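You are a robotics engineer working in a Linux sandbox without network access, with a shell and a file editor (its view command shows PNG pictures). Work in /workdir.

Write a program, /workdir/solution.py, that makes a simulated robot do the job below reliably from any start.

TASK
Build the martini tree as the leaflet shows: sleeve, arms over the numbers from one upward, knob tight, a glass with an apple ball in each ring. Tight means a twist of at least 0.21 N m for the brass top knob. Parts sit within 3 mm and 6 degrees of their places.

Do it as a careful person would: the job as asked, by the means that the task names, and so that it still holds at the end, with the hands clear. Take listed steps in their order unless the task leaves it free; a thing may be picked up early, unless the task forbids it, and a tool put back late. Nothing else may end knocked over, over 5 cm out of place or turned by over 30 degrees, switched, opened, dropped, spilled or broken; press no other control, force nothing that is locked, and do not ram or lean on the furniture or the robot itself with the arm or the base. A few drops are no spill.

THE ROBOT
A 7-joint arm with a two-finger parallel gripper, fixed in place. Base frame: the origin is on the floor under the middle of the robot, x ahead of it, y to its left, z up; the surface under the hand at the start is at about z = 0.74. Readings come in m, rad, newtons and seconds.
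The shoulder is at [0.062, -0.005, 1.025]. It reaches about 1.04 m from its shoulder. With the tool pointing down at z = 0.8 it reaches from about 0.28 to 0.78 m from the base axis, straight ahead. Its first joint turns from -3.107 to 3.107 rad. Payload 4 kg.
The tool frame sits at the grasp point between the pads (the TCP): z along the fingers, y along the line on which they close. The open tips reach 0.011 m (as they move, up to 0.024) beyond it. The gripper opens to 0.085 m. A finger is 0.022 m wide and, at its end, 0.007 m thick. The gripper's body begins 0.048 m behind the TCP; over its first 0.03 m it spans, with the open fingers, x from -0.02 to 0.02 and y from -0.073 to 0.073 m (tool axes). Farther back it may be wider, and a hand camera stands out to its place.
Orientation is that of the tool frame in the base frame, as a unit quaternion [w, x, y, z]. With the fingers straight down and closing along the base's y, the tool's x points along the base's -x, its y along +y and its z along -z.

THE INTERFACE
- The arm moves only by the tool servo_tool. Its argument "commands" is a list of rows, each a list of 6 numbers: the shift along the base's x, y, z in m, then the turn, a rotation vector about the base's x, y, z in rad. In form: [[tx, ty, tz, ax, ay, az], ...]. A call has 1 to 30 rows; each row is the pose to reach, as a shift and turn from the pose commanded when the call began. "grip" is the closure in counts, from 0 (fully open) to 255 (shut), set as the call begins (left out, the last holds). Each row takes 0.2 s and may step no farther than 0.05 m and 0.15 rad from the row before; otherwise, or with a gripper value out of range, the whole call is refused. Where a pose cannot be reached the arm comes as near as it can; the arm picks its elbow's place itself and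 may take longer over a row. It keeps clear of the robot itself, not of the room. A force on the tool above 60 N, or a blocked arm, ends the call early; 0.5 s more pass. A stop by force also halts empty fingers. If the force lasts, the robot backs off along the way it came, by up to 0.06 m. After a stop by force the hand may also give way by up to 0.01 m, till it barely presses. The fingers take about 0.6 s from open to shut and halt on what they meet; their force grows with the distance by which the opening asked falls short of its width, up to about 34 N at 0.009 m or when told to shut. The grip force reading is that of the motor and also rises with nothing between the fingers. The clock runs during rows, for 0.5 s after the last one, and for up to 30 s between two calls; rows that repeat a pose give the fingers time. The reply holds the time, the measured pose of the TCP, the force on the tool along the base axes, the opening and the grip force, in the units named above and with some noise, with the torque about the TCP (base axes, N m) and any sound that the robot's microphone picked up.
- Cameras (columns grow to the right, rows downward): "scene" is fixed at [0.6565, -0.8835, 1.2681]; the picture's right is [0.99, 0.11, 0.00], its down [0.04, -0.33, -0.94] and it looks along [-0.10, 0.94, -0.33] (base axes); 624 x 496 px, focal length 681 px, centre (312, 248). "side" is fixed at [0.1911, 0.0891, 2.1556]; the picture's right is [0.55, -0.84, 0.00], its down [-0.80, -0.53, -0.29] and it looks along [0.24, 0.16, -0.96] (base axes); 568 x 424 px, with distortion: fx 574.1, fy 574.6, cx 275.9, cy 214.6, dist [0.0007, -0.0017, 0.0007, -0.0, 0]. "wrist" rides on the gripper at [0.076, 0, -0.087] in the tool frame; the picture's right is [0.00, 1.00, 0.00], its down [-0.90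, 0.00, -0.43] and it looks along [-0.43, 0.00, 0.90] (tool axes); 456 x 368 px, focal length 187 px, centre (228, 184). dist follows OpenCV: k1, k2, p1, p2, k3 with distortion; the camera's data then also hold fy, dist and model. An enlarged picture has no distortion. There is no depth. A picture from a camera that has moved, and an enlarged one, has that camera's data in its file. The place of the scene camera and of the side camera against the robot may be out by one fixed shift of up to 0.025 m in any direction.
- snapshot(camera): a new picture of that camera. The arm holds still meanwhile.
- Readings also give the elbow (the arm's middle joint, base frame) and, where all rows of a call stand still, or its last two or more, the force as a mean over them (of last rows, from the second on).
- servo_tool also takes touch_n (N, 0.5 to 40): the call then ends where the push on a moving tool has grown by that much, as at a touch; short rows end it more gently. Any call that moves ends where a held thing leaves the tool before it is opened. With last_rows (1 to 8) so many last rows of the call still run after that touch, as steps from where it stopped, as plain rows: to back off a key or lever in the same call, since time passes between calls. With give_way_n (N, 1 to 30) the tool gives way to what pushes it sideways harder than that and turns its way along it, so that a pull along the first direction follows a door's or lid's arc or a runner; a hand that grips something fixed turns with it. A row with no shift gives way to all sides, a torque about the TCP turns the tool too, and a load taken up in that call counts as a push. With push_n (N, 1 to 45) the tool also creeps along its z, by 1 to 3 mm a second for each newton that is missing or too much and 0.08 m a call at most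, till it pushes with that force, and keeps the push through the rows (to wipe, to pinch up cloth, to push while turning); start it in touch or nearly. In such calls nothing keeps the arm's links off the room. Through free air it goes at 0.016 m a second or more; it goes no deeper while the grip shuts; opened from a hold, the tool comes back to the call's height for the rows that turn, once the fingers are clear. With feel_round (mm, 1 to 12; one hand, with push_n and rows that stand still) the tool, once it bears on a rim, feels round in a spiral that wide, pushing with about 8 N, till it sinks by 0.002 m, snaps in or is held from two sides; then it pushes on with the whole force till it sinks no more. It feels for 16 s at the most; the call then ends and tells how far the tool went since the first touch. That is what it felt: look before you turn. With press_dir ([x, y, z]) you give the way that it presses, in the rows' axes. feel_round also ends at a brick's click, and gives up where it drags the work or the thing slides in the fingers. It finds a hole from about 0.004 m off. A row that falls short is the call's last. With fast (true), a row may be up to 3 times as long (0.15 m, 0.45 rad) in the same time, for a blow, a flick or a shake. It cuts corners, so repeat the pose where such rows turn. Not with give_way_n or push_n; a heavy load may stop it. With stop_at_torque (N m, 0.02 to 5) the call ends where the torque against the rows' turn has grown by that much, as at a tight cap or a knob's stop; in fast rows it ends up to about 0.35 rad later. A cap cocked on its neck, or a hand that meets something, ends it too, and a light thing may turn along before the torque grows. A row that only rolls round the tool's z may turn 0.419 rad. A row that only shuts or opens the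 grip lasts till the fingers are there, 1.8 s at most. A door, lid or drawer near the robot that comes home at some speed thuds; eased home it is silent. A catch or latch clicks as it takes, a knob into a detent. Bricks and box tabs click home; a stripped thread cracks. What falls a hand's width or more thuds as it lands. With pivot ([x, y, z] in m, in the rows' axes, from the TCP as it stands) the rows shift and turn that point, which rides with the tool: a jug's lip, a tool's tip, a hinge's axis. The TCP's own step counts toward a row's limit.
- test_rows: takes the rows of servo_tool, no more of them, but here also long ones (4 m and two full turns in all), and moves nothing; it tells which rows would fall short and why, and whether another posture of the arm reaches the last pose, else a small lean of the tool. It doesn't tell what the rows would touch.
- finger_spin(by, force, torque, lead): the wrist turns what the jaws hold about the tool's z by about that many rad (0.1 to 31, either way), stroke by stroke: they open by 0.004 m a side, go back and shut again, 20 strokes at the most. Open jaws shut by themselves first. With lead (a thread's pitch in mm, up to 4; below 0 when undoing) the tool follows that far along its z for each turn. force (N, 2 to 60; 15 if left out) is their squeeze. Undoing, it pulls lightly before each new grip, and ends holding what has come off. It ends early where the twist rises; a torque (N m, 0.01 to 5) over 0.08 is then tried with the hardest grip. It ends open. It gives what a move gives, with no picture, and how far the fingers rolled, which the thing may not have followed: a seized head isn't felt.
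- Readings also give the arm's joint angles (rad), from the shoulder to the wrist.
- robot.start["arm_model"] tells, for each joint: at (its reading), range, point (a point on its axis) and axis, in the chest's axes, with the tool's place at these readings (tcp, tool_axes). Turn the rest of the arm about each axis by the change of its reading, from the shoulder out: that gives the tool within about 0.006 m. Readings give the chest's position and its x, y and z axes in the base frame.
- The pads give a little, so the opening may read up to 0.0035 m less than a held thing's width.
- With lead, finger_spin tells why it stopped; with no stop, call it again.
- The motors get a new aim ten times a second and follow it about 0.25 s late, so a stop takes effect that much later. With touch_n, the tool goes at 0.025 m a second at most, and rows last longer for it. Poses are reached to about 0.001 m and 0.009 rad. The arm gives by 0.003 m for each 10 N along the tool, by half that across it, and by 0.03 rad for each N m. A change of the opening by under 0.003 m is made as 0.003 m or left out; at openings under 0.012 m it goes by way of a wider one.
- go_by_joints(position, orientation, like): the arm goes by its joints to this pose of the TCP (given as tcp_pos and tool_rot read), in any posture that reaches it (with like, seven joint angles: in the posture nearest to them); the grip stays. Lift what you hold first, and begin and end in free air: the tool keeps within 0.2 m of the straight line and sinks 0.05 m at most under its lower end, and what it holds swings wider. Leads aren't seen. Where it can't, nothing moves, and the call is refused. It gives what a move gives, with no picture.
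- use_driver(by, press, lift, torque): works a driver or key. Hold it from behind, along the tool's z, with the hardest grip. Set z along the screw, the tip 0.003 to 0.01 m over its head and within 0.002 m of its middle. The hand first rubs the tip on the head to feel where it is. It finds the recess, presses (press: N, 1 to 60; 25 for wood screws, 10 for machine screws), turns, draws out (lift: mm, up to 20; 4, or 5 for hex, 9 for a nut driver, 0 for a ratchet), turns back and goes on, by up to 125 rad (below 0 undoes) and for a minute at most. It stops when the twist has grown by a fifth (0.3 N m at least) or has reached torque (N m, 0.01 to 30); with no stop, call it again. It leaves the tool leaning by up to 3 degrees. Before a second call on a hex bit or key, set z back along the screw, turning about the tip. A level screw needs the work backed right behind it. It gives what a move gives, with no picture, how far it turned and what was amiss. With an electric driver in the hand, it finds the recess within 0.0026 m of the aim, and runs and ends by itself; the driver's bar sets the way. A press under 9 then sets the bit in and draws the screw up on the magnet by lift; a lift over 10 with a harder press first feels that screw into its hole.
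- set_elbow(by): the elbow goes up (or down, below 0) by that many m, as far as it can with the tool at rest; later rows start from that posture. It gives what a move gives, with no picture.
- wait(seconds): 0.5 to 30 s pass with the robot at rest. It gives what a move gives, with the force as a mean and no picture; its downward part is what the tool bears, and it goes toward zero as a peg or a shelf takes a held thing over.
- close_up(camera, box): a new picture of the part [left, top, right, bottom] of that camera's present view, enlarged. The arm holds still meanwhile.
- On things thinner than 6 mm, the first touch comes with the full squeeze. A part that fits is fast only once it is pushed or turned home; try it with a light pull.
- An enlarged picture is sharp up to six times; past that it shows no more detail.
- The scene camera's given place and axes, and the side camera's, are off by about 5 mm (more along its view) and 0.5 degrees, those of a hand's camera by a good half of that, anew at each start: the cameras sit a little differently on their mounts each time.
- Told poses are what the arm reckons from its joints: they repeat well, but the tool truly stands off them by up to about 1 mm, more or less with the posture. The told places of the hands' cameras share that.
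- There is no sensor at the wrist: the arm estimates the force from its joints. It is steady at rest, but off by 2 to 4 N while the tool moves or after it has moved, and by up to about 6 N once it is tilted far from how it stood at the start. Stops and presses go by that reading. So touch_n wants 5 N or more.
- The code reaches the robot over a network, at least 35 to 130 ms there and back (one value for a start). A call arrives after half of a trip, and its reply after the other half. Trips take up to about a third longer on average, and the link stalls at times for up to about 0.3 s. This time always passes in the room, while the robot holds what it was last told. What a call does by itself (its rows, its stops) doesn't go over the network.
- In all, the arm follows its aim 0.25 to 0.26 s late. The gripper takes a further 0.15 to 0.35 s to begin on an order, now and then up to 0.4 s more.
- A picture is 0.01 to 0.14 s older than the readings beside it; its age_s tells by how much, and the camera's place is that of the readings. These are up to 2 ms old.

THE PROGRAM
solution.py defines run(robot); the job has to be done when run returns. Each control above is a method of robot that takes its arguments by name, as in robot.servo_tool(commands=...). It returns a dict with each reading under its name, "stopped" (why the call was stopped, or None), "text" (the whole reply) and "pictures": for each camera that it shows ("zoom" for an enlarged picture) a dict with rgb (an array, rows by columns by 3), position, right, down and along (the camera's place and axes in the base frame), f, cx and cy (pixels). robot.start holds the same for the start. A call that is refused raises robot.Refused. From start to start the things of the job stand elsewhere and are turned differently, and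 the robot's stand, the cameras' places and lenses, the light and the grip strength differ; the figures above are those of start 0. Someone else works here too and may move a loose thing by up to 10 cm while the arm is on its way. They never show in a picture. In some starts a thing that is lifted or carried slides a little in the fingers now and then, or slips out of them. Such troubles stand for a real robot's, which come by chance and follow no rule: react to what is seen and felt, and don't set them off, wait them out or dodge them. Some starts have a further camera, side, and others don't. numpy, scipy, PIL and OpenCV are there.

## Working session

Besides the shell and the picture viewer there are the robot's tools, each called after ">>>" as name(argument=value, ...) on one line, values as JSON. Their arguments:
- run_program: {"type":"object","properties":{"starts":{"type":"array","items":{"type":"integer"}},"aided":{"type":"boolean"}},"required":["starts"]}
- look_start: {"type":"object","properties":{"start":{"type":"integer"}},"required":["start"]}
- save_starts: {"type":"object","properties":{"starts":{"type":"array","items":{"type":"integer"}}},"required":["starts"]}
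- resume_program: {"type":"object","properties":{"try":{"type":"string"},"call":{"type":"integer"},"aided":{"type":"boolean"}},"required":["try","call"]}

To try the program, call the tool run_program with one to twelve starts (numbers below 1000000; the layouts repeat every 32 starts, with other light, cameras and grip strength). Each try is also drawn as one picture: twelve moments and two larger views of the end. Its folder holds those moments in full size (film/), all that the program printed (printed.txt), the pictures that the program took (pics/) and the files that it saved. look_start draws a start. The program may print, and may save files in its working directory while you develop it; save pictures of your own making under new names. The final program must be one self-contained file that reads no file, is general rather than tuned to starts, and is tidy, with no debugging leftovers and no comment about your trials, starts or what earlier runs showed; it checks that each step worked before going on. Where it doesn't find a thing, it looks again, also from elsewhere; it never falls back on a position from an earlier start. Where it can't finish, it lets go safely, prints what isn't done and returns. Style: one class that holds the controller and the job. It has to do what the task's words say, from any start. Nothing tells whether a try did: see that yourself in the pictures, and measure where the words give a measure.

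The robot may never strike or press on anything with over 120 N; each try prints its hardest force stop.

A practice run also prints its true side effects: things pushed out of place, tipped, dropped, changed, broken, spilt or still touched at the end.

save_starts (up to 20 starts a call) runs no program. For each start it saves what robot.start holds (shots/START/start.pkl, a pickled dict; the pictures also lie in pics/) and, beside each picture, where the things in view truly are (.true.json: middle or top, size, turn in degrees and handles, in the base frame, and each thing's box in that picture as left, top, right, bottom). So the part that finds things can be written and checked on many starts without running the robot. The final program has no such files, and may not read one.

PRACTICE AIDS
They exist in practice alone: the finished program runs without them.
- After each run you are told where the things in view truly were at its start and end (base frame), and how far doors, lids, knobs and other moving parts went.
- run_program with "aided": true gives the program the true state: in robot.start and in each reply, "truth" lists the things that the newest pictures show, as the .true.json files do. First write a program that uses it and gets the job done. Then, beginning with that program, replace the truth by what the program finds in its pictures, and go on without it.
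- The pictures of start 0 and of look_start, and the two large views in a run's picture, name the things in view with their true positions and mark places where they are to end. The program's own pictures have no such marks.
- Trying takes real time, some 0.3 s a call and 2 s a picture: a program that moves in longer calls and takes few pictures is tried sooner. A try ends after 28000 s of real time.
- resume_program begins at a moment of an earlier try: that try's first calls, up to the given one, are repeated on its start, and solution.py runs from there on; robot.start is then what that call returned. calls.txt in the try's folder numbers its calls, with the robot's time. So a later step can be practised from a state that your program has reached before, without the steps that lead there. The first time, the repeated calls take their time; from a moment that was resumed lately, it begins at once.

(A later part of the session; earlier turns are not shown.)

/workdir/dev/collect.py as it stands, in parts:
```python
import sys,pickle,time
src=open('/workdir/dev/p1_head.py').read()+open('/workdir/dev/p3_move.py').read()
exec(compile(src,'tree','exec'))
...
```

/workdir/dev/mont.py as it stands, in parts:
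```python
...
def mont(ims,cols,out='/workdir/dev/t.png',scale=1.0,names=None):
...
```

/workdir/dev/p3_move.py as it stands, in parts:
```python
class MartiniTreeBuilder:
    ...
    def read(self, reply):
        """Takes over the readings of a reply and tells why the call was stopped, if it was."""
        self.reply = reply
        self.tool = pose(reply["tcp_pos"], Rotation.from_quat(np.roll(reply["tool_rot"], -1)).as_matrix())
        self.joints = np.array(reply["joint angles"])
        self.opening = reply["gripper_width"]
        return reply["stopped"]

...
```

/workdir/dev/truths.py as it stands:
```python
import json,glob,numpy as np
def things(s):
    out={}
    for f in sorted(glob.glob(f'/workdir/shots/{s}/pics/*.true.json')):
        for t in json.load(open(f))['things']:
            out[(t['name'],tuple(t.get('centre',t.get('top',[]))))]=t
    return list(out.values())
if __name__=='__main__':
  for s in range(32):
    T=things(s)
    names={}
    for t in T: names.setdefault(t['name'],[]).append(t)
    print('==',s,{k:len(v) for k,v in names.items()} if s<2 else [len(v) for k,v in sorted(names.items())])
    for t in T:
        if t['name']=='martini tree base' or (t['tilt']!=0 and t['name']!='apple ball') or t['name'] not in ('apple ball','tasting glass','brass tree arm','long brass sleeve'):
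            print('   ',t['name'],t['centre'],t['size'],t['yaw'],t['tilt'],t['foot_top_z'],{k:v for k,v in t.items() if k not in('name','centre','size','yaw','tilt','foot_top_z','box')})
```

>>> run_program(starts=[20,12,9,25,27,17,5,0,14,24], aided=true)

```text
start 20: the program ran to its end; ended at 102 s after 84 calls; force stops 0; side effects: none; picture: runs/009_start20/film.png
truly, at the start (base frame, m): martini tree base middle [0.319, 0.493, 0.858], turned 180.0 degrees; long brass sleeve middle [0.13, 0.641, 0.783], turned -94.0 degrees; brass tree arm middle [-0.026, 0.621, 0.762], turned 136.0 degrees; tasting glass middle [0.515, 0.436, 0.79], turned -47.0 degrees; apple ball middle [0.369, 0.259, 0.759], turned 49.0 degrees; brass tree arm middle [0.017, 0.666, 0.762], turned 136.0 degrees; tasting glass middle [0.453, 0.378, 0.79], turned -47.0 degrees; apple ball middle [0.452, 0.218, 0.759], turned 146.0 degrees; brass tree arm middle [0.059, 0.711, 0.762], turned 136.0 degrees; tasting glass middle [0.391, 0.32, 0.79], turned -47.0 degrees; apple ball middle [0.406, 0.173, 0.759], turned 143.0 degrees; brass tree arm middle [0.102, 0.756, 0.762], turned 136.0 degrees; tasting glass middle [0.67, 0.413, 0.763], turned 40.0 degrees; apple ball middle [0.424, 0.292, 0.759], turned 156.0 degrees; brass tree arm middle [0.183, 0.872, 0.759], turned 67.0 degrees; tasting glass middle [0.514, 0.313, 0.79], turned -47.0 degrees
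truly, at the end (base frame, m): martini tree base middle [0.319, 0.493, 0.858], turned 180.0 degrees; long brass sleeve middle [0.13, 0.641, 0.783], turned -94.0 degrees; brass tree arm middle [-0.026, 0.621, 0.762], turned 136.0 degrees; tasting glass middle [0.515, 0.436, 0.79], turned -47.0 degrees; apple ball middle [0.369, 0.259, 0.759], turned 49.0 degrees; brass tree arm middle [0.017, 0.666, 0.762], turned 136.0 degrees; tasting glass middle [0.453, 0.378, 0.79], turned -47.0 degrees; apple ball middle [0.452, 0.218, 0.759], turned 146.0 degrees; brass tree arm middle [0.059, 0.711, 0.762], turned 136.0 degrees; tasting glass middle [0.391, 0.32, 0.79], turned -47.0 degrees; apple ball middle [0.406, 0.173, 0.759], turned 143.0 degrees; brass tree arm middle [0.102, 0.756, 0.762], turned 136.0 degrees; tasting glass middle [0.67, 0.413, 0.763], turned 40.0 degrees; apple ball middle [0.424, 0.292, 0.759], turned 156.0 degrees; brass tree arm middle [0.183, 0.872, 0.759], turned 67.0 degrees; tasting glass middle [0.514, 0.313, 0.79], turned -47.0 degrees
71

start 12: the program ran to its end; ended at 101 s after 83 calls; force stops 0; side effects: none; picture: runs/009_start12/film.png
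truly, at the start (base frame, m): martini tree base middle [0.427, 0.448, 0.858], turned -134.0 degrees; long brass sleeve middle [0.428, 0.558, 0.754], turned -125.0 degrees; brass tree arm middle [0.172, 0.376, 0.76], turned -56.0 degrees; tasting glass middle [0.633, 0.302, 0.79], turned -46.0 degrees; apple ball middle [0.453, 0.163, 0.759], turned 76.0 degrees; brass tree arm middle [0.131, 0.552, 0.762], turned 137.0 degrees; tasting glass middle [0.572, 0.244, 0.79], turned -46.0 degrees; apple ball middle [0.572, 0.077, 0.759], turned 35.0 degrees; brass tree arm middle [0.207, 0.578, 0.762], turned 135.0 degrees; tasting glass middle [0.51, 0.185, 0.79], turned -46.0 degrees; apple ball middle [0.508, 0.055, 0.759], turned -43.0 degrees; brass tree arm middle [0.211, 0.71, 0.762], turned 154.0 degrees; tasting glass middle [0.75, 0.15, 0.763], turned 44.0 degrees; apple ball middle [0.471, 0.127, 0.759], turned 58.0 degrees; brass tree arm middle [0.409, 0.7, 0.754], turned 53.0 degrees; tasting glass middle [0.625, 0.139, 0.79], turned -142.0 degrees
truly, at the end (base frame, m): martini tree base middle [0.427, 0.448, 0.858], turned -134.0 degrees; long brass sleeve middle [0.428, 0.558, 0.754], turned -125.0 degrees; brass tree arm middle [0.172, 0.376, 0.76], turned -56.0 degrees; tasting glass middle [0.633, 0.302, 0.79], turned -46.0 degrees; apple ball middle [0.453, 0.163, 0.759], turned 76.0 degrees; brass tree arm middle [0.131, 0.552, 0.762], turned 137.0 degrees; tasting glass middle [0.572, 0.244, 0.79], turned -46.0 degrees; apple ball middle [0.572, 0.077, 0.759], turned 35.0 degrees; brass tree arm middle [0.207, 0.578, 0.762], turned 135.0 degrees; tasting glass middle [0.51, 0.185, 0.79], turned -46.0 degrees; apple ball middle [0.508,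 0.055, 0.759], turned -43.0 degrees; brass tree arm middle [0.211, 0.71, 0.762], turned 154.0 degrees; tasting glass middle [0.75, 0.15, 0.763], turned 44.0 degrees; apple ball middle [0.471, 0.127, 0.759], turned 58.0 degrees; brass tree arm middle [0.409, 0.7, 0.754], turned 53.0 degrees; tasting glass middle [0.625, 0.139, 0.79], turned -142.0 degrees
70

start 9: the program ran to its end; ended at 100 s after 82 calls; force stops 0; side effects: none; picture: runs/009_start9/film.png
truly, at the start (base frame, m): martini tree base middle [0.429, 0.441, 0.858], turned 156.0 degrees; long brass sleeve middle [0.307, 0.531, 0.783], turned -33.0 degrees; brass tree arm middle [0.119, 0.49, 0.762], turned 135.0 degrees; tasting glass middle [0.692, 0.29, 0.79], turned -14.0 degrees; apple ball middle [0.482, 0.143, 0.759], turned -43.0 degrees; brass tree arm middle [0.163, 0.534, 0.762], turned 135.0 degrees; tasting glass middle [0.597, 0.252, 0.79], turned -43.0 degrees; apple ball middle [0.589, 0.131, 0.759], turned -131.0 degrees; brass tree arm middle [0.207, 0.578, 0.762], turned 135.0 degrees; tasting glass middle [0.539, 0.189, 0.79], turned -43.0 degrees; apple ball middle [0.549, 0.004, 0.751], turned -96.0 degrees; brass tree arm middle [0.251, 0.622, 0.762], turned 135.0 degrees; tasting glass middle [0.783, 0.168, 0.763], turned 41.0 degrees; apple ball middle [0.618, 0.159, 0.759], turned -162.0 degrees; brass tree arm middle [0.354, 0.697, 0.759], turned 59.0 degrees; tasting glass middle [0.695, 0.095, 0.763], turned 23.0 degrees
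truly, at the end (base frame, m): martini tree base middle [0.429, 0.441, 0.858], turned 156.0 degrees; long brass sleeve middle [0.307, 0.531, 0.783], turned -33.0 degrees; brass tree arm middle [0.119, 0.49, 0.762], turned 135.0 degrees; tasting glass middle [0.692, 0.29, 0.79], turned -14.0 degrees; apple ball middle [0.482, 0.143, 0.759], turned -43.0 degrees; brass tree arm middle [0.163, 0.534, 0.762], turned 135.0 degrees; tasting glass middle [0.597, 0.252, 0.79], turned -43.0 degrees; apple ball middle [0.589, 0.131, 0.759], turned -131.0 degrees; brass tree arm middle [0.207, 0.578, 0.762], turned 135.0 degrees; tasting glass middle [0.539, 0.189, 0.79], turned -43.0 degrees; apple ball middle [0.549, 0.004, 0.751], turned -96.0 degrees; brass tree arm middle [0.251, 0.622, 0.762], turned 135.0 degrees; tasting glass middle [0.783, 0.168, 0.763], turned 41.0 degrees; apple ball middle [0.618, 0.159, 0.759], turned -162.0 degrees; brass tree arm middle [0.354, 0.697, 0.759], turned 59.0 degrees; tasting glass middle [0.695, 0.095, 0.763], turned 23.0 degrees
69

start 25: the program ran to its end; ended at 105 s after 84 calls; force stops 0; side effects: none; picture: runs/009_start25/film.png
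truly, at the start (base frame, m): martini tree base middle [0.552, 0.257, 0.858], turned -3.0 degrees; long brass sleeve middle [0.42, 0.272, 0.754], turned -139.0 degrees; brass tree arm middle [0.189, 0.381, 0.764], turned 113.0 degrees; tasting glass middle [0.785, 0.15, 0.79], turned -44.0 degrees; apple ball middle [0.591, -0.016, 0.759], turned 175.0 degrees; brass tree arm middle [0.304, 0.393, 0.762], turned 135.0 degrees; tasting glass middle [0.726, 0.089, 0.79], turned -44.0 degrees; apple ball middle [0.683, -0.052, 0.759], turned 58.0 degrees; brass tree arm middle [0.348, 0.437, 0.762], turned 135.0 degrees; tasting glass middle [0.612, 0.102, 0.763], turned -133.0 degrees; apple ball middle [0.732, -0.017, 0.759], turned 135.0 degrees; brass tree arm middle [0.392, 0.481, 0.762], turned 135.0 degrees; tasting glass middle [0.891, 0.088, 0.79], turned -56.0 degrees; apple ball middle [0.684, 0.017, 0.762], turned 55.0 degrees; brass tree arm middle [0.436, 0.524, 0.762], turned 135.0 degrees; tasting glass middle [0.791, 0.027, 0.79], turned -44.0 degrees
truly, at the end (base frame, m): martini tree base middle [0.552, 0.257, 0.858], turned -3.0 degrees; long brass sleeve middle [0.42, 0.272, 0.754], turned -139.0 degrees; brass tree arm middle [0.189, 0.381, 0.764], turned 113.0 degrees; tasting glass middle [0.785, 0.15, 0.79], turned -44.0 degrees; apple ball middle [0.591, -0.016, 0.759], turned 175.0 degrees; brass tree arm middle [0.304, 0.393, 0.762], turned 135.0 degrees; tasting glass middle [0.726, 0.089, 0.79], turned -44.0 degrees; apple ball middle [0.683, -0.052, 0.759], turned 58.0 degrees; brass tree arm middle [0.348, 0.437, 0.762], turned 135.0 degrees; tasting glass middle [0.612, 0.102, 0.763], turned -133.0 degrees; apple ball middle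 [0.732, -0.017, 0.759], turned 135.0 degrees; brass tree arm middle [0.392, 0.481, 0.762], turned 135.0 degrees; tasting glass middle [0.891, 0.088, 0.79], turned -56.0 degrees; apple ball middle [0.684, 0.017, 0.762], turned 55.0 degrees; brass tree arm middle [0.436, 0.524, 0.762], turned 135.0 degrees; tasting glass middle [0.791, 0.027, 0.79], turned -44.0 degrees
69

start 27: the program ran to its end; ended at 103 s after 83 calls; force stops 0; side effects: none; picture: runs/009_start27/film.png
truly, at the start (base frame, m): martini tree base middle [0.578, 0.254, 0.858], turned 165.0 degrees; long brass sleeve middle [0.479, 0.355, 0.754], turned -140.0 degrees; brass tree arm middle [0.347, 0.222, 0.759], turned -33.0 degrees; tasting glass middle [0.796, 0.15, 0.79], turned -47.0 degrees; apple ball middle [0.622, 0.027, 0.759], turned 153.0 degrees; brass tree arm middle [0.279, 0.39, 0.762], turned 134.0 degrees; tasting glass middle [0.734, 0.092, 0.79], turned -47.0 degrees; apple ball middle [0.708, -0.106, 0.759], turned -159.0 degrees; brass tree arm middle [0.324, 0.432, 0.762], turned 134.0 degrees; tasting glass middle [0.672, 0.033, 0.79], turned -47.0 degrees; apple ball middle [0.639, -0.063, 0.759], turned -119.0 degrees; brass tree arm middle [0.368, 0.475, 0.762], turned 134.0 degrees; tasting glass middle [0.852, -0.043, 0.763], turned -160.0 degrees; apple ball middle [0.7, -0.03, 0.759], turned -47.0 degrees; brass tree arm middle [0.462, 0.619, 0.754], turned 132.0 degrees; tasting glass middle [0.796, 0.026, 0.79], turned -47.0 degrees
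truly, at the end (base frame, m): martini tree base middle [0.578, 0.254, 0.858], turned 165.0 degrees; long brass sleeve middle [0.479, 0.355, 0.754], turned -140.0 degrees; brass tree arm middle [0.347, 0.222, 0.759], turned -33.0 degrees; tasting glass middle [0.796, 0.15, 0.79], turned -47.0 degrees; apple ball middle [0.622, 0.027, 0.759], turned 153.0 degrees; brass tree arm middle [0.279, 0.39, 0.762], turned 134.0 degrees; tasting glass middle [0.734, 0.092, 0.79], turned -47.0 degrees; apple ball middle [0.708, -0.106, 0.759], turned -159.0 degrees; brass tree arm middle [0.324, 0.432, 0.762], turned 134.0 degrees; tasting glass middle [0.672, 0.033, 0.79], turned -47.0 degrees; apple ball middle [0.639, -0.063, 0.759], turned -119.0 degrees; brass tree arm middle [0.368, 0.475, 0.762], turned 134.0 degrees; tasting glass middle [0.852, -0.043, 0.763], turned -160.0 degrees; apple ball middle [0.7, -0.03, 0.759], turned -47.0 degrees; brass tree arm middle [0.462, 0.619, 0.754], turned 132.0 degrees; tasting glass middle [0.796, 0.026, 0.79], turned -47.0 degrees
70

start 17: the program ran to its end; ended at 105 s after 83 calls; force stops 0; side effects: none; picture: runs/009_start17/film.png
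truly, at the start (base frame, m): martini tree base middle [0.523, 0.239, 0.858], turned 140.0 degrees; long brass sleeve middle [0.384, 0.343, 0.754], turned -134.0 degrees; brass tree arm middle [0.171, 0.348, 0.762], turned 140.0 degrees; tasting glass middle [0.818, 0.199, 0.782], turned 170.0 degrees; apple ball middle [0.531, 0.018, 0.759], turned -7.0 degrees; brass tree arm middle [0.211, 0.395, 0.762], turned 140.0 degrees; tasting glass middle [0.638, 0.098, 0.79], turned -43.0 degrees; apple ball middle [0.564, -0.048, 0.759], turned -43.0 degrees; brass tree arm middle [0.251, 0.442, 0.762], turned 140.0 degrees; tasting glass middle [0.581, 0.036, 0.79], turned -43.0 degrees; apple ball middle [0.675, -0.018, 0.759], turned -153.0 degrees; brass tree arm middle [0.291, 0.49, 0.762], turned 140.0 degrees; tasting glass middle [0.777, -0.017, 0.763], turned 44.0 degrees; apple ball middle [0.613, -0.025, 0.759], turned -43.0 degrees; brass tree arm middle [0.368, 0.586, 0.759], turned 174.0 degrees; tasting glass middle [0.704, 0.037, 0.79], turned -43.0 degrees
truly, at the end (base frame, m): martini tree base middle [0.523, 0.239, 0.858], turned 140.0 degrees; long brass sleeve middle [0.384, 0.343, 0.754], turned -134.0 degrees; brass tree arm middle [0.171, 0.348, 0.762], turned 140.0 degrees; tasting glass middle [0.818, 0.199, 0.782], turned 170.0 degrees; apple ball middle [0.531, 0.018, 0.759], turned -7.0 degrees; brass tree arm middle [0.211, 0.395, 0.762], turned 140.0 degrees; tasting glass middle [0.638, 0.098, 0.79], turned -43.0 degrees; apple ball middle [0.564, -0.048, 0.759], turned -43.0 degrees; brass tree arm middle [0.251, 0.442, 0.762], turned 140.0 degrees; tasting glass middle [0.581, 0.036, 0.79], turned -43.0 degrees; apple ball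 middle [0.675, -0.018, 0.759], turned -153.0 degrees; brass tree arm middle [0.291, 0.49, 0.762], turned 140.0 degrees; tasting glass middle [0.777, -0.017, 0.763], turned 44.0 degrees; apple ball middle [0.613, -0.025, 0.759], turned -43.0 degrees; brass tree arm middle [0.368, 0.586, 0.759], turned 174.0 degrees; tasting glass middle [0.704, 0.037, 0.79], turned -43.0 degrees
71

start 5: the program ran to its end; ended at 108 s after 83 calls; force stops 0; side effects: none; picture: runs/009_start5/film.png
truly, at the start (base frame, m): martini tree base middle [0.37, 0.397, 0.858], turned 172.0 degrees; long brass sleeve middle [0.172, 0.467, 0.783], turned -69.0 degrees; brass tree arm middle [0.038, 0.507, 0.762], turned 123.0 degrees; tasting glass middle [0.582, 0.292, 0.79], turned -48.0 degrees; apple ball middle [0.519, 0.135, 0.759], turned 96.0 degrees; brass tree arm middle [0.09, 0.541, 0.762], turned 123.0 degrees; tasting glass middle [0.519, 0.234, 0.79], turned -48.0 degrees; apple ball middle [0.458, 0.085, 0.759], turned -49.0 degrees; brass tree arm middle [0.142, 0.575, 0.762], turned 123.0 degrees; tasting glass middle [0.456, 0.177, 0.79], turned -48.0 degrees; apple ball middle [0.495, 0.061, 0.759], turned -20.0 degrees; brass tree arm middle [0.194, 0.609, 0.762], turned 123.0 degrees; tasting glass middle [0.756, 0.284, 0.782], turned 144.0 degrees; apple ball middle [0.44, 0.002, 0.751], turned 30.0 degrees; brass tree arm middle [0.245, 0.643, 0.762], turned 123.0 degrees; tasting glass middle [0.58, 0.168, 0.79], turned -48.0 degrees
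truly, at the end (base frame, m): martini tree base middle [0.37, 0.397, 0.858], turned 172.0 degrees; long brass sleeve middle [0.172, 0.467, 0.783], turned -69.0 degrees; brass tree arm middle [0.038, 0.507, 0.762], turned 123.0 degrees; tasting glass middle [0.582, 0.292, 0.79], turned -48.0 degrees; apple ball middle [0.519, 0.135, 0.759], turned 96.0 degrees; brass tree arm middle [0.09, 0.541, 0.762], turned 123.0 degrees; tasting glass middle [0.519, 0.234, 0.79], turned -48.0 degrees; apple ball middle [0.458, 0.085, 0.759], turned -49.0 degrees; brass tree arm middle [0.142, 0.575, 0.762], turned 123.0 degrees; tasting glass middle [0.456, 0.177, 0.79], turned -48.0 degrees; apple ball middle [0.495, 0.061, 0.759], turned -20.0 degrees; brass tree arm middle [0.194, 0.609, 0.762], turned 123.0 degrees; tasting glass middle [0.756, 0.284, 0.782], turned 144.0 degrees; apple ball middle [0.44, 0.002, 0.751], turned 30.0 degrees; brass tree arm middle [0.245, 0.643, 0.762], turned 123.0 degrees; tasting glass middle [0.58, 0.168, 0.79], turned -48.0 degrees
71

start 0: the program ran to its end; ended at 94 s after 82 calls; force stops 0; side effects: none; picture: runs/009_start0/film.png
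truly, at the start (base frame, m): martini tree base middle [0.484, 0.395, 0.858], turned -18.0 degrees; long brass sleeve middle [0.357, 0.507, 0.783], turned -107.0 degrees; brass tree arm middle [0.197, 0.457, 0.762], turned 142.0 degrees; tasting glass middle [0.725, 0.288, 0.79], turned -49.0 degrees; apple ball middle [0.625, 0.02, 0.759], turned 128.0 degrees; brass tree arm middle [0.235, 0.506, 0.762], turned 142.0 degrees; tasting glass middle [0.662, 0.232, 0.79], turned -49.0 degrees; apple ball middle [0.669, 0.098, 0.762], turned 29.0 degrees; brass tree arm middle [0.273, 0.555, 0.762], turned 142.0 degrees; tasting glass middle [0.598, 0.176, 0.79], turned -49.0 degrees; apple ball middle [0.524, 0.148, 0.759], turned 39.0 degrees; brass tree arm middle [0.312, 0.604, 0.762], turned 142.0 degrees; tasting glass middle [0.825, 0.225, 0.79], turned 10.0 degrees; apple ball middle [0.567, 0.112, 0.759], turned -59.0 degrees; brass tree arm middle [0.343, 0.674, 0.762], turned 151.0 degrees; tasting glass middle [0.721, 0.164, 0.79], turned -49.0 degrees
truly, at the end (base frame, m): martini tree base middle [0.484, 0.395, 0.858], turned -18.0 degrees; long brass sleeve middle [0.357, 0.507, 0.783], turned -107.0 degrees; brass tree arm middle [0.197, 0.457, 0.762], turned 142.0 degrees; tasting glass middle [0.725, 0.288, 0.79], turned -49.0 degrees; apple ball middle [0.625, 0.02, 0.759], turned 128.0 degrees; brass tree arm middle [0.235, 0.506, 0.762], turned 142.0 degrees; tasting glass middle [0.662, 0.232, 0.79], turned -49.0 degrees; apple ball middle [0.669, 0.098, 0.762], turned 29.0 degrees; brass tree arm middle [0.273, 0.555, 0.762], turned 142.0 degrees; tasting glass middle [0.598, 0.176, 0.79], turned -49.0 degrees; apple ball middle [0.524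, 0.148, 0.759], turned 39.0 degrees; brass tree arm middle [0.312, 0.604, 0.762], turned 142.0 degrees; tasting glass middle [0.825, 0.225, 0.79], turned 10.0 degrees; apple ball middle [0.567, 0.112, 0.759], turned -59.0 degrees; brass tree arm middle [0.343, 0.674, 0.762], turned 151.0 degrees; tasting glass middle [0.721, 0.164, 0.79], turned -49.0 degrees
67

start 14: the program ran to its end; ended at 105 s after 84 calls; force stops 0; side effects: none; picture: runs/009_start14/film.png
truly, at the start (base frame, m): martini tree base middle [0.541, 0.234, 0.858], turned -36.0 degrees; long brass sleeve middle [0.472, 0.419, 0.754], turned -21.0 degrees; brass tree arm middle [0.137, 0.342, 0.762], turned 169.0 degrees; tasting glass middle [0.714, 0.163, 0.79], turned -45.0 degrees; apple ball middle [0.535, -0.002, 0.759], turned -45.0 degrees; brass tree arm middle [0.227, 0.398, 0.762], turned 137.0 degrees; tasting glass middle [0.654, 0.103, 0.79], turned -45.0 degrees; apple ball middle [0.574, -0.041, 0.759], turned -45.0 degrees; brass tree arm middle [0.27, 0.444, 0.762], turned 137.0 degrees; tasting glass middle [0.594, 0.042, 0.79], turned -45.0 degrees; apple ball middle [0.65, -0.054, 0.759], turned -137.0 degrees; brass tree arm middle [0.312, 0.489, 0.762], turned 137.0 degrees; tasting glass middle [0.871, 0.172, 0.782], turned 32.0 degrees; apple ball middle [0.624, -0.02, 0.759], turned -45.0 degrees; brass tree arm middle [0.356, 0.607, 0.759], turned 116.0 degrees; tasting glass middle [0.818, 0.013, 0.763], turned -117.0 degrees
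truly, at the end (base frame, m): martini tree base middle [0.541, 0.234, 0.858], turned -36.0 degrees; long brass sleeve middle [0.472, 0.419, 0.754], turned -21.0 degrees; brass tree arm middle [0.137, 0.342, 0.762], turned 169.0 degrees; tasting glass middle [0.714, 0.163, 0.79], turned -45.0 degrees; apple ball middle [0.535, -0.002, 0.759], turned -45.0 degrees; brass tree arm middle [0.227, 0.398, 0.762], turned 137.0 degrees; tasting glass middle [0.654, 0.103, 0.79], turned -45.0 degrees; apple ball middle [0.574, -0.041, 0.759], turned -45.0 degrees; brass tree arm middle [0.27, 0.444, 0.762], turned 137.0 degrees; tasting glass middle [0.594, 0.042, 0.79], turned -45.0 degrees; apple ball middle [0.65, -0.054, 0.759], turned -137.0 degrees; brass tree arm middle [0.312, 0.489, 0.762], turned 137.0 degrees; tasting glass middle [0.871, 0.172, 0.782], turned 32.0 degrees; apple ball middle [0.624, -0.02, 0.759], turned -45.0 degrees; brass tree arm middle [0.356, 0.607, 0.759], turned 116.0 degrees; tasting glass middle [0.818, 0.013, 0.763], turned -117.0 degrees
70

start 24: the program ran to its end; ended at 81 s after 84 calls; force stops 0; side effects: none; picture: runs/009_start24/film.png
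truly, at the start (base frame, m): martini tree base middle [0.21, 0.532, 0.858], turned 151.0 degrees; long brass sleeve middle [0.101, 0.646, 0.754], turned 47.0 degrees; brass tree arm middle [-0.121, 0.644, 0.762], turned 136.0 degrees; tasting glass middle [0.436, 0.423, 0.79], turned -48.0 degrees; apple ball middle [0.366, 0.287, 0.759], turned -130.0 degrees; brass tree arm middle [-0.078, 0.689, 0.762], turned 136.0 degrees; tasting glass middle [0.372, 0.367, 0.79], turned -48.0 degrees; apple ball middle [0.31, 0.25, 0.759], turned 5.0 degrees; brass tree arm middle [-0.035, 0.733, 0.762], turned 136.0 degrees; tasting glass middle [0.268, 0.4, 0.763], turned 32.0 degrees; apple ball middle [0.334, 0.157, 0.759], turned 79.0 degrees; brass tree arm middle [0.008, 0.778, 0.762], turned 136.0 degrees; tasting glass middle [0.58, 0.415, 0.782], turned -20.0 degrees; apple ball middle [0.397, 0.215, 0.759], turned 43.0 degrees; brass tree arm middle [0.092, 0.847, 0.762], turned 19.0 degrees; tasting glass middle [0.432, 0.3, 0.79], turned -48.0 degrees
truly, at the end (base frame, m): martini tree base middle [0.21, 0.532, 0.858], turned 151.0 degrees; long brass sleeve middle [0.101, 0.646, 0.754], turned 47.0 degrees; brass tree arm middle [-0.121, 0.644, 0.762], turned 136.0 degrees; tasting glass middle [0.436, 0.423, 0.79], turned -48.0 degrees; apple ball middle [0.366, 0.287, 0.759], turned -130.0 degrees; brass tree arm middle [-0.078, 0.689, 0.762], turned 136.0 degrees; tasting glass middle [0.372, 0.367, 0.79], turned -48.0 degrees; apple ball middle [0.31, 0.25, 0.759], turned 5.0 degrees; brass tree arm middle [-0.035, 0.733, 0.762], turned 136.0 degrees; tasting glass middle [0.268, 0.4, 0.763], turned 32.0 degrees; apple ball middle [0.334, 0.157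, 0.759], turned 79.0 degrees; brass tree arm middle [0.008, 0.778, 0.762], turned 136.0 degrees; tasting glass middle [0.58, 0.415, 0.782], turned -20.0 degrees; apple ball middle [0.397, 0.215, 0.759], turned 43.0 degrees; brass tree arm middle [0.092, 0.847, 0.762], turned 19.0 degrees; tasting glass middle [0.432, 0.3, 0.79], turned -48.0 degrees
60
```

```bash
cd /workdir/dev
cat > data.py <<'EOF'
import pickle,glob,cv2,numpy as np
from types import SimpleNamespace as Record
STARTS=[3,20,12,9,25,27,17,5,0,14,24]
def folder(s): return sorted(d for d in glob.glob(f'/workdir/runs/0[01][089]_start{s}') if glob.glob(d+'/cal2.pkl'))[-1]
def load(s,name):
    d=pickle.load(open(f'{folder(s)}/{name}.pkl','rb')); d['image']=cv2.imdecode(d['image'],1).astype(np.float32); return Record(**d)
def bgr(v): return np.ascontiguousarray(v.image[:,:,::-1].clip(0,255).astype(np.uint8))
EOF
python3 - <<'EOF'
from data import *; from mont import mont
mont([bgr(load(9,f'surv{i}')) for i in (0,2,3,6)],2,scale=0.72)
EOF
```

```text
(no output)
```

View /workdir/dev/t.png

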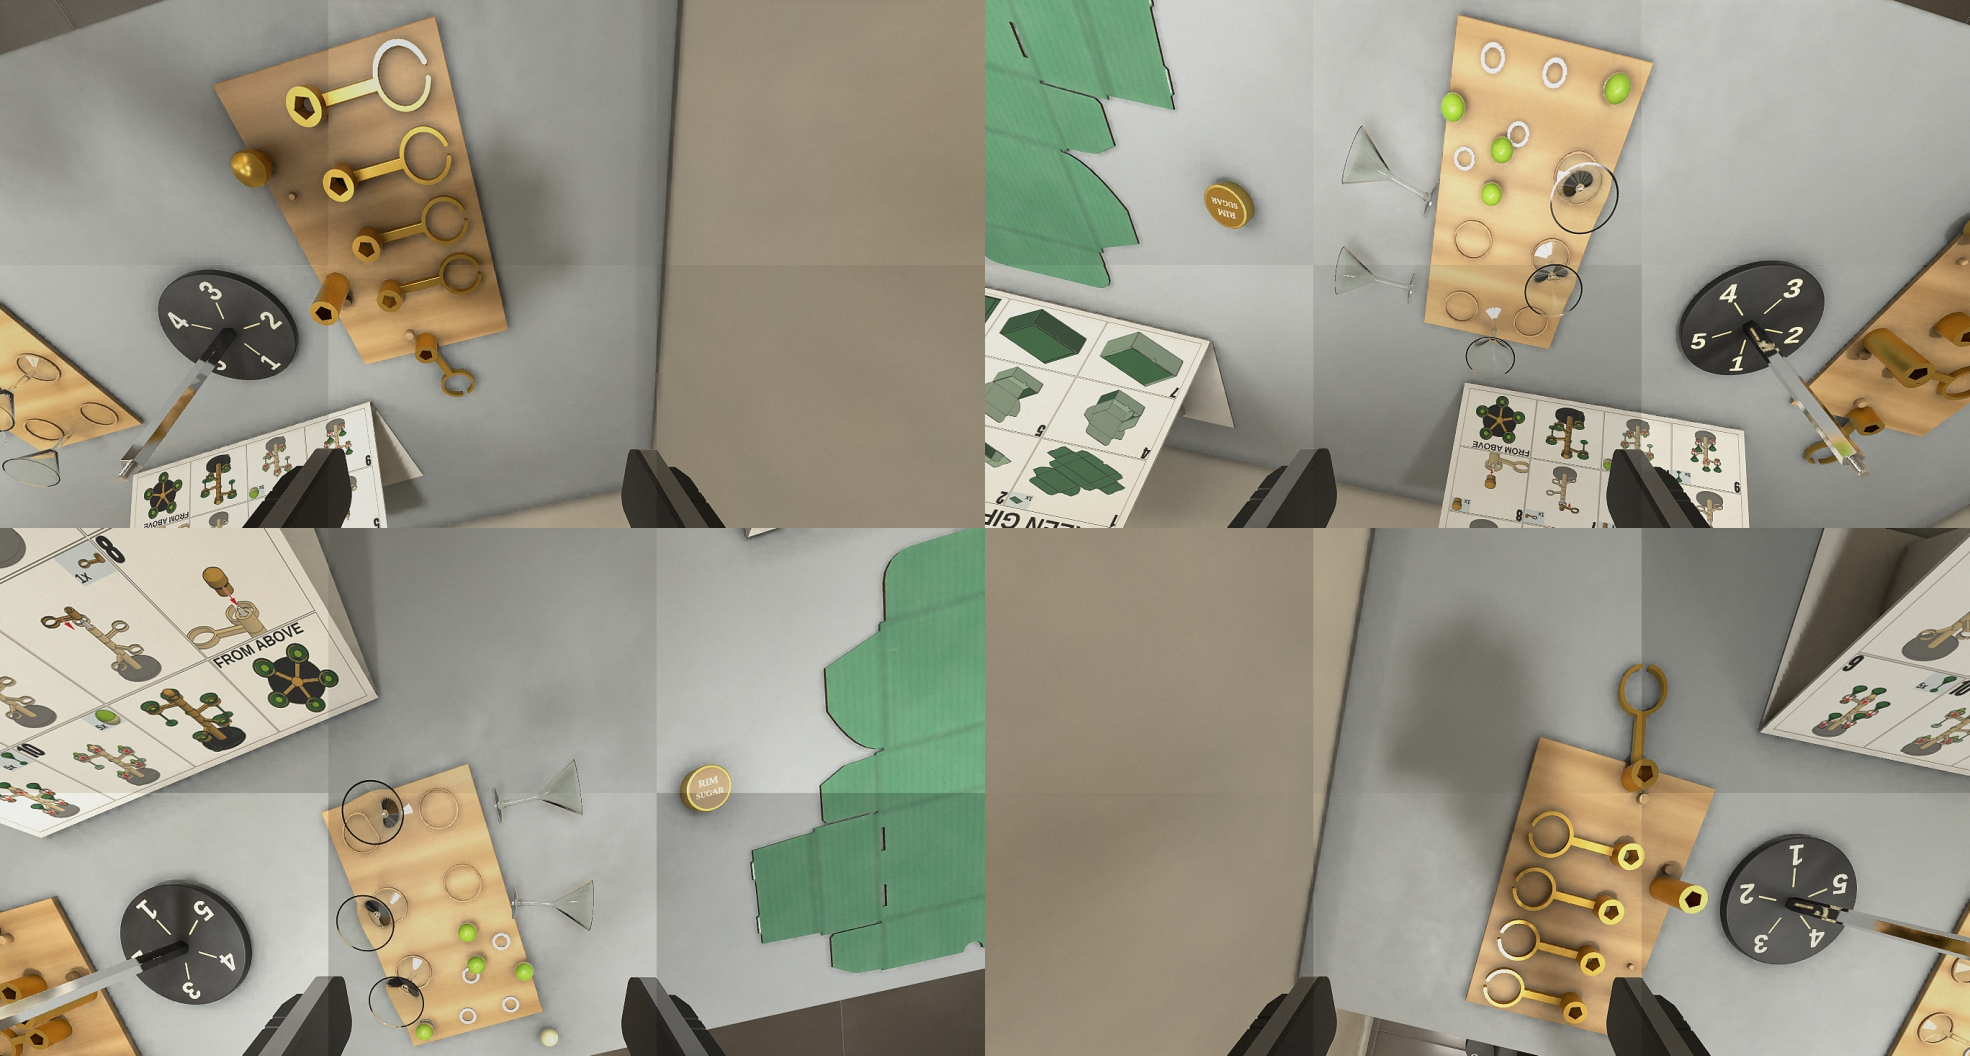

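```bash
cd /workdir/dev; python3 - <<'EOF'
from data import *; from mont import mont
mont([bgr(load(s,n)) for s in (9,) for n in ('cal0','cal1','cal2','fin0_0','fin0_2','fin1_0','fin2_1')]+[bgr(load(25,'fin0_0'))],4,scale=1)
from truths import things
for s in range(32):
    L=[(t['name'][-5:],t['tilt'],t['foot_top_z']) for t in things(s) if 'arm' in t['name'] and t['tilt']>0]
    if L: print(s,L)
EOF
```

```text
1 [('e arm', 7, [0.738, 0.779])]
4 [('e arm', 7, [0.739, 0.781])]
6 [('e arm', 15, [0.737, 0.786]), ('e arm', 12, [0.737, 0.786])]
9 [('e arm', 5, [0.74, 0.779])]
11 [('e arm', 5, [0.739, 0.779])]
12 [('e arm', 11, [0.739, 0.78])]
13 [('e arm', 9, [0.739, 0.781])]
14 [('e arm', 8, [0.739, 0.779])]
16 [('e arm', 5, [0.74, 0.778])]
17 [('e arm', 7, [0.738, 0.779])]
18 [('e arm', 5, [0.739, 0.78])]
20 [('e arm', 4, [0.74, 0.777])]
21 [('e arm', 21, [0.736, 0.785]), ('e arm', 7, [0.739, 0.781])]
25 [('e arm', 19, [0.735, 0.793])]
26 [('e arm', 4, [0.74, 0.778])]
27 [('e arm', 4, [0.74, 0.778])]
30 [('e arm', 15, [0.74, 0.78])]
```

View /workdir/dev/t.png

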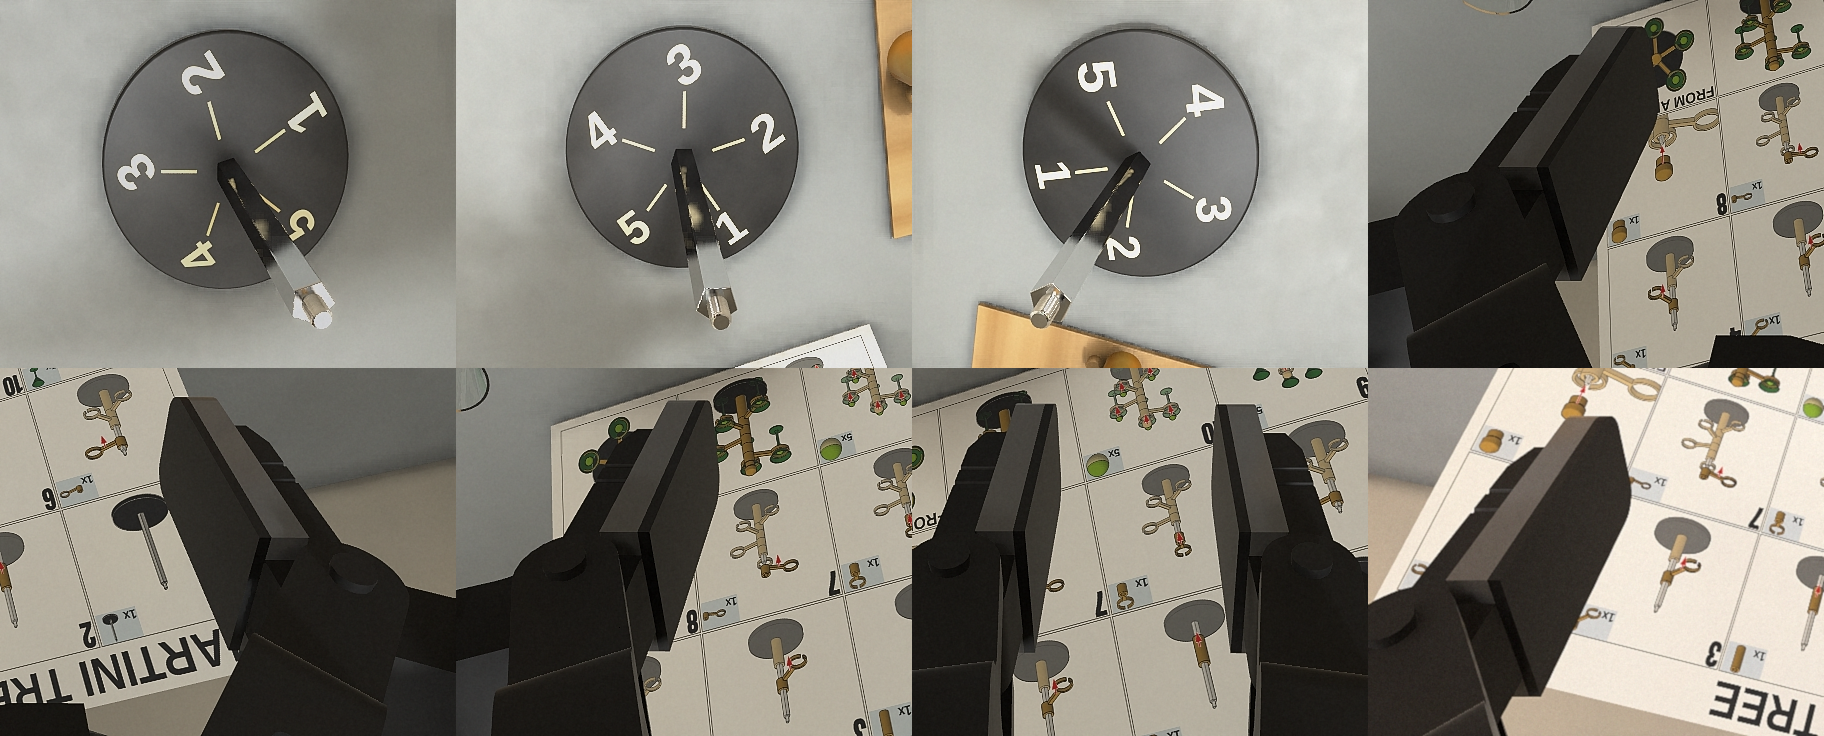

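```bash
cd /workdir/dev; cat > p2_see.py <<'EOF'


def edge_field(image):
    """The colour gradient with its angle doubled, so that it has no sign, and the level of its noise."""
    smooth = cv2.GaussianBlur(image, (0, 0), 0.7)
    dx, dy = (cv2.Sobel(smooth, cv2.CV_32F, *order, scale=0.125) for order in ((1, 0), (0, 1)))
    field = np.dstack([(dx * dx - dy * dy).sum(2), 2 * (dx * dy).sum(2)])
    strength = np.sqrt(norm(field, axis=2, keepdims=True)) + 1e-6
    return field / strength, 1.0 + 3 * float(np.percentile(strength[::3, ::3], 30))


def edge_planes(view):
    """At half size, for each of eight directions: how much more of an edge is near than for the others."""
    strength = norm(view.edges, axis=2) + 1e-6
    clear = strength ** 2 / (strength ** 2 + view.noise ** 2)
    planes = []
    for angle in np.arange(8) * np.pi / 4:
        aligned = np.maximum(view.edges @ np.float32([np.cos(angle), np.sin(angle)]) / strength, 0) ** 2
        near = cv2.dilate(cv2.blur(clear * aligned, (3, 3)), np.ones((3, 3)))
        planes.append(cv2.GaussianBlur(near, (0, 0), 1.0)[::2, ::2])
    planes = 100 * (planes - np.mean(planes, 0))
    return np.pad(planes.astype(np.int8), ((0, 0), (MARGIN, MARGIN), (MARGIN, MARGIN)))


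def normals_of(view, edges):
    """Pixels and normals in a view of points with tangents."""
    pixels = project(view, edges[..., :3])
    return pixels, unit(project(view, edges[..., :3] + 1e-4 * edges[..., 3:]) - pixels)[..., ::-1] * (-1, 1)


def nearest_edges(view, pixels, normals, reach):
    """The offset along each normal to the most likely edge within reach, and how clear that edge is."""
    step = max(0.5, reach / 12)
    offsets = step * np.arange(-np.ceil(reach / step) - 1, np.ceil(reach / step) + 2)
    along = np.array([-1.2, 0, 1.2])[:, None] * (normals[:, None, ::-1] * (-1, 1))
    grid = pixels[:, None, None] + offsets[:, None, None] * normals[:, None, None] + along[:, None]
    doubled = np.c_[normals[:, 0] ** 2 - normals[:, 1] ** 2, 2 * normals[:, 0] * normals[:, 1]]
    field = sample(view.edges, grid).mean(2)
    slope = np.maximum(np.einsum("ijk,ik->ij", field, doubled), 0) ** 3 / ((field ** 2).sum(2) + 1e-6)
    before, here, after = slope[:, :-2], slope[:, 1:-1], slope[:, 2:]
    weight = np.sqrt(here) * (here >= before) * (here > after) * np.exp(-(offsets[1:-1] / reach) ** 2)
    best = np.arange(len(pixels)), weight.argmax(1)
    between = 0.5 * (before - after)[best] / np.minimum((before - 2 * here + after)[best], -1e-6)
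    strength = here[best] * (weight[best] > 0)
    return offsets[1:-1][best[1]] + step * between.clip(-1, 1), strength ** 2 / (strength ** 2 + view.noise ** 2)


def placed(frame, edges):
    return np.concatenate([carry(frame, edges[..., :3]), edges[..., 3:] @ frame[:3, :3].T], -1)


def visible_outline(view, kind, frame, others=()):
    """The edges of a part that a view shows, in the part's frame."""
    eye = view.camera[:3, 3]
    if not in_sight(view, carry(frame, cloud(kind)[::12])).any():
        return np.zeros((0, 6))
    edges = outline(kind, carry(inv(frame), eye))
    edges = edges[in_sight(view, carry(frame, edges[:, :3]))]
    for other in others:
        if other.kind != "glass":
            ends = carry(inv(other.pose) @ frame, edges[:, :3])
            rays = unit(carry(inv(other.pose), eye) - ends)
            near = norm(np.cross(MIDDLE[other.kind] - ends, rays), axis=1) < (0.23 if other.kind == "base" else 0.07)
            rays = ends[near, None] + np.arange(0.002, 0.2, 0.003)[:, None] * rays[near, None]
            near[near] = solid(other.kind, rays, -0.0003).any(1)
            edges = edges[~near]
    return edges


def adjust(sights, spread, reaches):
    """The unknowns, each within its spread, that lay outlines on the edges in pictures.

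    A sight is a view, outline points, and a function of the unknowns that gives the pose of the outline.
    """
    unknowns = np.zeros(len(spread))
    sights = [sight for sight in sights if len(sight[1]) > 3]
    for reach in reaches if sights else ():
        rows, offsets, weights, scales = [], [], [], []
        for view, edges, frame_of in sights:
            frame = frame_of(unknowns)
            pixels, normals = normals_of(view, placed(frame, edges))
            per_metre = view.focal / norm(carry(frame, edges[:, :3].mean(0)) - view.camera[:3, 3])
            pixel_reach = max(1.5, reach * per_metre)
            offset, clear = nearest_edges(view, pixels, normals, pixel_reach)
            moved = [project(view, carry(frame_of(unknowns + nudge), edges[:, :3])) for nudge in 1e-5 * np.eye(len(spread))]
            rows.append(((moved - pixels) * normals).sum(2).T / 1e-5)
            offsets.append(offset)
            weights.append(clear)
            scales.append(np.full(len(edges), max(0.45, pixel_reach / 4)))
        rows, offsets, weights, scales = map(np.concatenate, (rows, offsets, weights, scales))
        step = np.zeros(len(spread))
        for widen in (3, 2, 1, 1):
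            robust = 0.15 * weights / (scales ** 2 + ((offsets - rows @ step) / widen) ** 2)
            step = np.linalg.solve(rows.T @ (robust[:, None] * rows) + np.diag(spread ** -2.0),
                                   rows.T @ (robust * offsets) - unknowns * spread ** -2.0)
        unknowns += step
    return unknowns


def fit(kind, frame, views, spread, reaches=(0.004, 0.003, 0.002, 0.001), others=()):
    """The pose of a part, near the given one, whose outline suits the views best."""
    def frame_of(unknowns, start=frame):
        return shifted(start, unknowns[:3], unknowns[3:], carry(start, MIDDLE[kind]))

    for stage in (reaches, (min(reaches), 0.0005)):
        sights = [(view, visible_outline(view, kind, frame, others), partial(frame_of, start=frame)) for view in views]
        frame = frame_of(adjust(sights, np.array(spread), stage), frame)
    return frame


def agreement(kind, frame, views, others=()):
    """The share of a part's outline that the views show as an edge, less what chance would give."""
    found, count = 0.0, 0
    for view in views:
        edges = placed(frame, visible_outline(view, kind, frame, others))
        if len(edges) > 3:
            pixels, normals = normals_of(view, edges)
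            reach = max(1.5, 0.0006 * view.focal / norm(frame[:3, 3] - view.camera[:3, 3]))
            found += nearest_edges(view, pixels, normals, reach)[1].sum()
            found -= nearest_edges(view, pixels, normals[:, ::-1] * (-1, 1), reach)[1].sum()
            count += len(edges)
    return found / (count + 10)


def resting_poses(kind, unusual=False):
    """The ways in which a part can lie on level ground, with its middle over the origin."""
    ways = {"base": [(0, 0, 1)], "ball": [(0, 0, 1)], "arm": [(0, 0, 72)], "sleeve": [(0, 0, 1), (0, 90, 36)],
            "knob": [(0, 0, 1), (0, 90, 24)], "glass": [(0, 0, 1), (0, 84, 60)]}[kind]
    if unusual:
        ways += {"arm": [(0, 12, 60), (0, -12, 60), (15, 0, 60), (-15, 0, 60), (180, 11, 60), (90, -7, 60), (-90, -7, 60)],
                 "glass": [(0, 180, 1), (0, 78, 60), (0, 90, 60)], "knob": [(0, 75, 24), (0, 105, 24)]}.get(kind, [])
    poses = []
    for roll, pitch, count in ways:
        lying = turn("y", pitch * DEG) @ turn("x", roll * DEG) @ pose(-np.array(MIDDLE[kind]))
        lying[2, 3] -= carry(lying, cloud(kind))[:, 2].min()
        poses.extend(turn("z", 2 * np.pi * np.arange(count) / count) @ lying)
    return np.array(poses)


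def scan(kind, rests, spots, views):
    """For each spot on the ground, the resting pose in which the part suits the views best, and how well."""
    scores, counts = np.zeros((len(spots), len(rests))), np.full(len(spots), 0.3)
    _, patches = np.unique(np.c_[np.floor(spots[:, :2] / 0.042), spots[:, 2]], axis=0, return_inverse=True)
    lift = np.median(rests[:, 2] @ np.r_[MIDDLE[kind], 1]) * UP
    for view in views:
        seen = in_sight(view, spots + lift, border=15, margin=0.004)
        planes = view.planes = edge_planes(view) if view.planes is None else view.planes
        strides = np.array([1, planes.shape[2], planes[0].size])
        for patch in np.unique(patches[seen]):
            members = np.flatnonzero(seen & (patches == patch))
            centre = spots[members].mean(0)
            looks = np.rint(4 * unit(view.camera[:3, 3] - centre - lift) @ rests[:, :3, :3]).astype(int)
            edges = np.array([sketch(kind, *look) for look in looks.tolist()])
            edges = (edges.reshape(len(rests), -1, 3) @ np.swapaxes(rests[:, :3, :3], 1, 2)).reshape(edges.shape)
            edges[..., :3] += rests[:, None, :3, 3] + centre
            pixels, normals = normals_of(view, edges)
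            offsets = np.rint((pixels - project(view, centre + lift)) / 2).clip(1 - MARGIN, MARGIN - 1)
            directions = np.rint(np.arctan2(normals[..., 1], normals[..., 0]) * 8 / np.pi) % 8
            steps = (np.dstack([offsets, directions]) @ strides).astype(np.int32)
            starts = ((np.rint(project(view, spots[members] + lift) / 2) + MARGIN) @ strides[:2]).astype(np.int32)
            scores[members] += planes.take(steps.T[:, :, None] + starts).sum(0, dtype=np.int16).T / (100 * len(steps.T))
            counts[members] += 1
    return scores.argmax(1), scores.max(1) / counts
EOF
python3 - <<'EOF'
s=open('/workdir/dev/p1_head.py').read()
s=s.replace('from functools import lru_cache','from functools import lru_cache, partial')
s=s.replace('''# ---------------------------------------------------------------------------------------- pictures

''','''# ---------------------------------------------------------------------------------------- pictures

MARGIN = 100  # blank pixels round the edge planes


''')
open('/workdir/dev/p1_head.py','w').write(s)
EOF
cat > lib.py <<'EOF'
# exec this: loads the program pieces and the dataset helpers
import sys,time,glob,os
sys.path.insert(0,'/workdir/dev')
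def source(): return ''.join(open(f).read() for f in sorted(glob.glob('/workdir/dev/p[0-9]_*.py')))
open('/workdir/dev/tree.py','w').write(source())
exec(compile(source(),'/workdir/dev/tree.py','exec'))
import data; from data import STARTS,bgr; from mont import mont; from truths import things as true_things
np.set_printoptions(precision=3,suppress=True,linewidth=170)
def load(s,name,err=np.eye(4)):
    v=data.load(s,name)
    if name[:4] in('surv','over'):
        im=v.image; H,W=368,456
        for r in range(2):
            for c in range(im.shape[1]//W):
                t=im[r*H:(r+1)*H,c*W:(c+1)*W]
                if c: t*=np.median((im[r*H:(r+1)*H,c*W-1]+1)/(t[:,0]+1),axis=0)
                elif r: t*=np.median((im[r*H-1,c*W:(c+1)*W]+1)/(t[0]+1),axis=0)
    v.edges,v.noise=edge_field(v.image); v.planes=None; v.camera=v.told@err
    return v
def true_pose(t):
    k={'martini tree base':'base','long brass sleeve':'sleeve','brass tree arm':'arm','tasting glass':'glass','apple ball':'ball'}[t['name']]
    return k,np.array(t['centre'])
def draw(v,things,scale=1):
    im=cv2.resize(bgr(v),None,fx=scale,fy=scale,interpolation=cv2.INTER_CUBIC)
    for t in things:
        e=visible_outline(v,t.kind,t.pose)
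        for u in project(v,carry(t.pose,e[:,:3])): cv2.circle(im,(int(((u[0]+.5)*scale-.5)*8),int(((u[1]+.5)*scale-.5)*8)),6,(0,0,255),-1,cv2.LINE_AA,3)
        if len(e) and hasattr(t,'score'):
            u=project(v,carry(t.pose,MIDDLE[t.kind]))*scale; cv2.putText(im,f'{t.kind[0]}{t.score:.2f}',(int(u[0])+10,int(u[1])-15),0,0.5,(255,0,0),1)
    return im
EOF
cat > t_base.py <<'EOF'
exec(open('/workdir/dev/lib.py').read())
ims=[]
for s in STARTS[:4]:
    t0=time.time()
    V=[load(s,f'over{i}') for i in range(3)]
    T=[t for t in true_things(s) if 'base' in t['name']][0]
    print(s,T['centre'],T['yaw'],[round(v.noise,1) for v in V],round(time.time()-t0,1))
    ims+= [bgr(v) for v in V]
mont(ims,3,scale=0.6)
EOF
python3 t_base.py
```

```text
3 [0.492, 0.282, 0.858] -90.0 [3.0, 3.2, 3.1] 0.4
20 [0.319, 0.493, 0.858] 180.0 [2.6, 3.0, 3.0] 0.3
12 [0.427, 0.448, 0.858] -134.0 [3.9, 4.0, 4.3] 0.3
9 [0.429, 0.441, 0.858] 156.0 [3.1, 3.5, 3.3] 0.3
```

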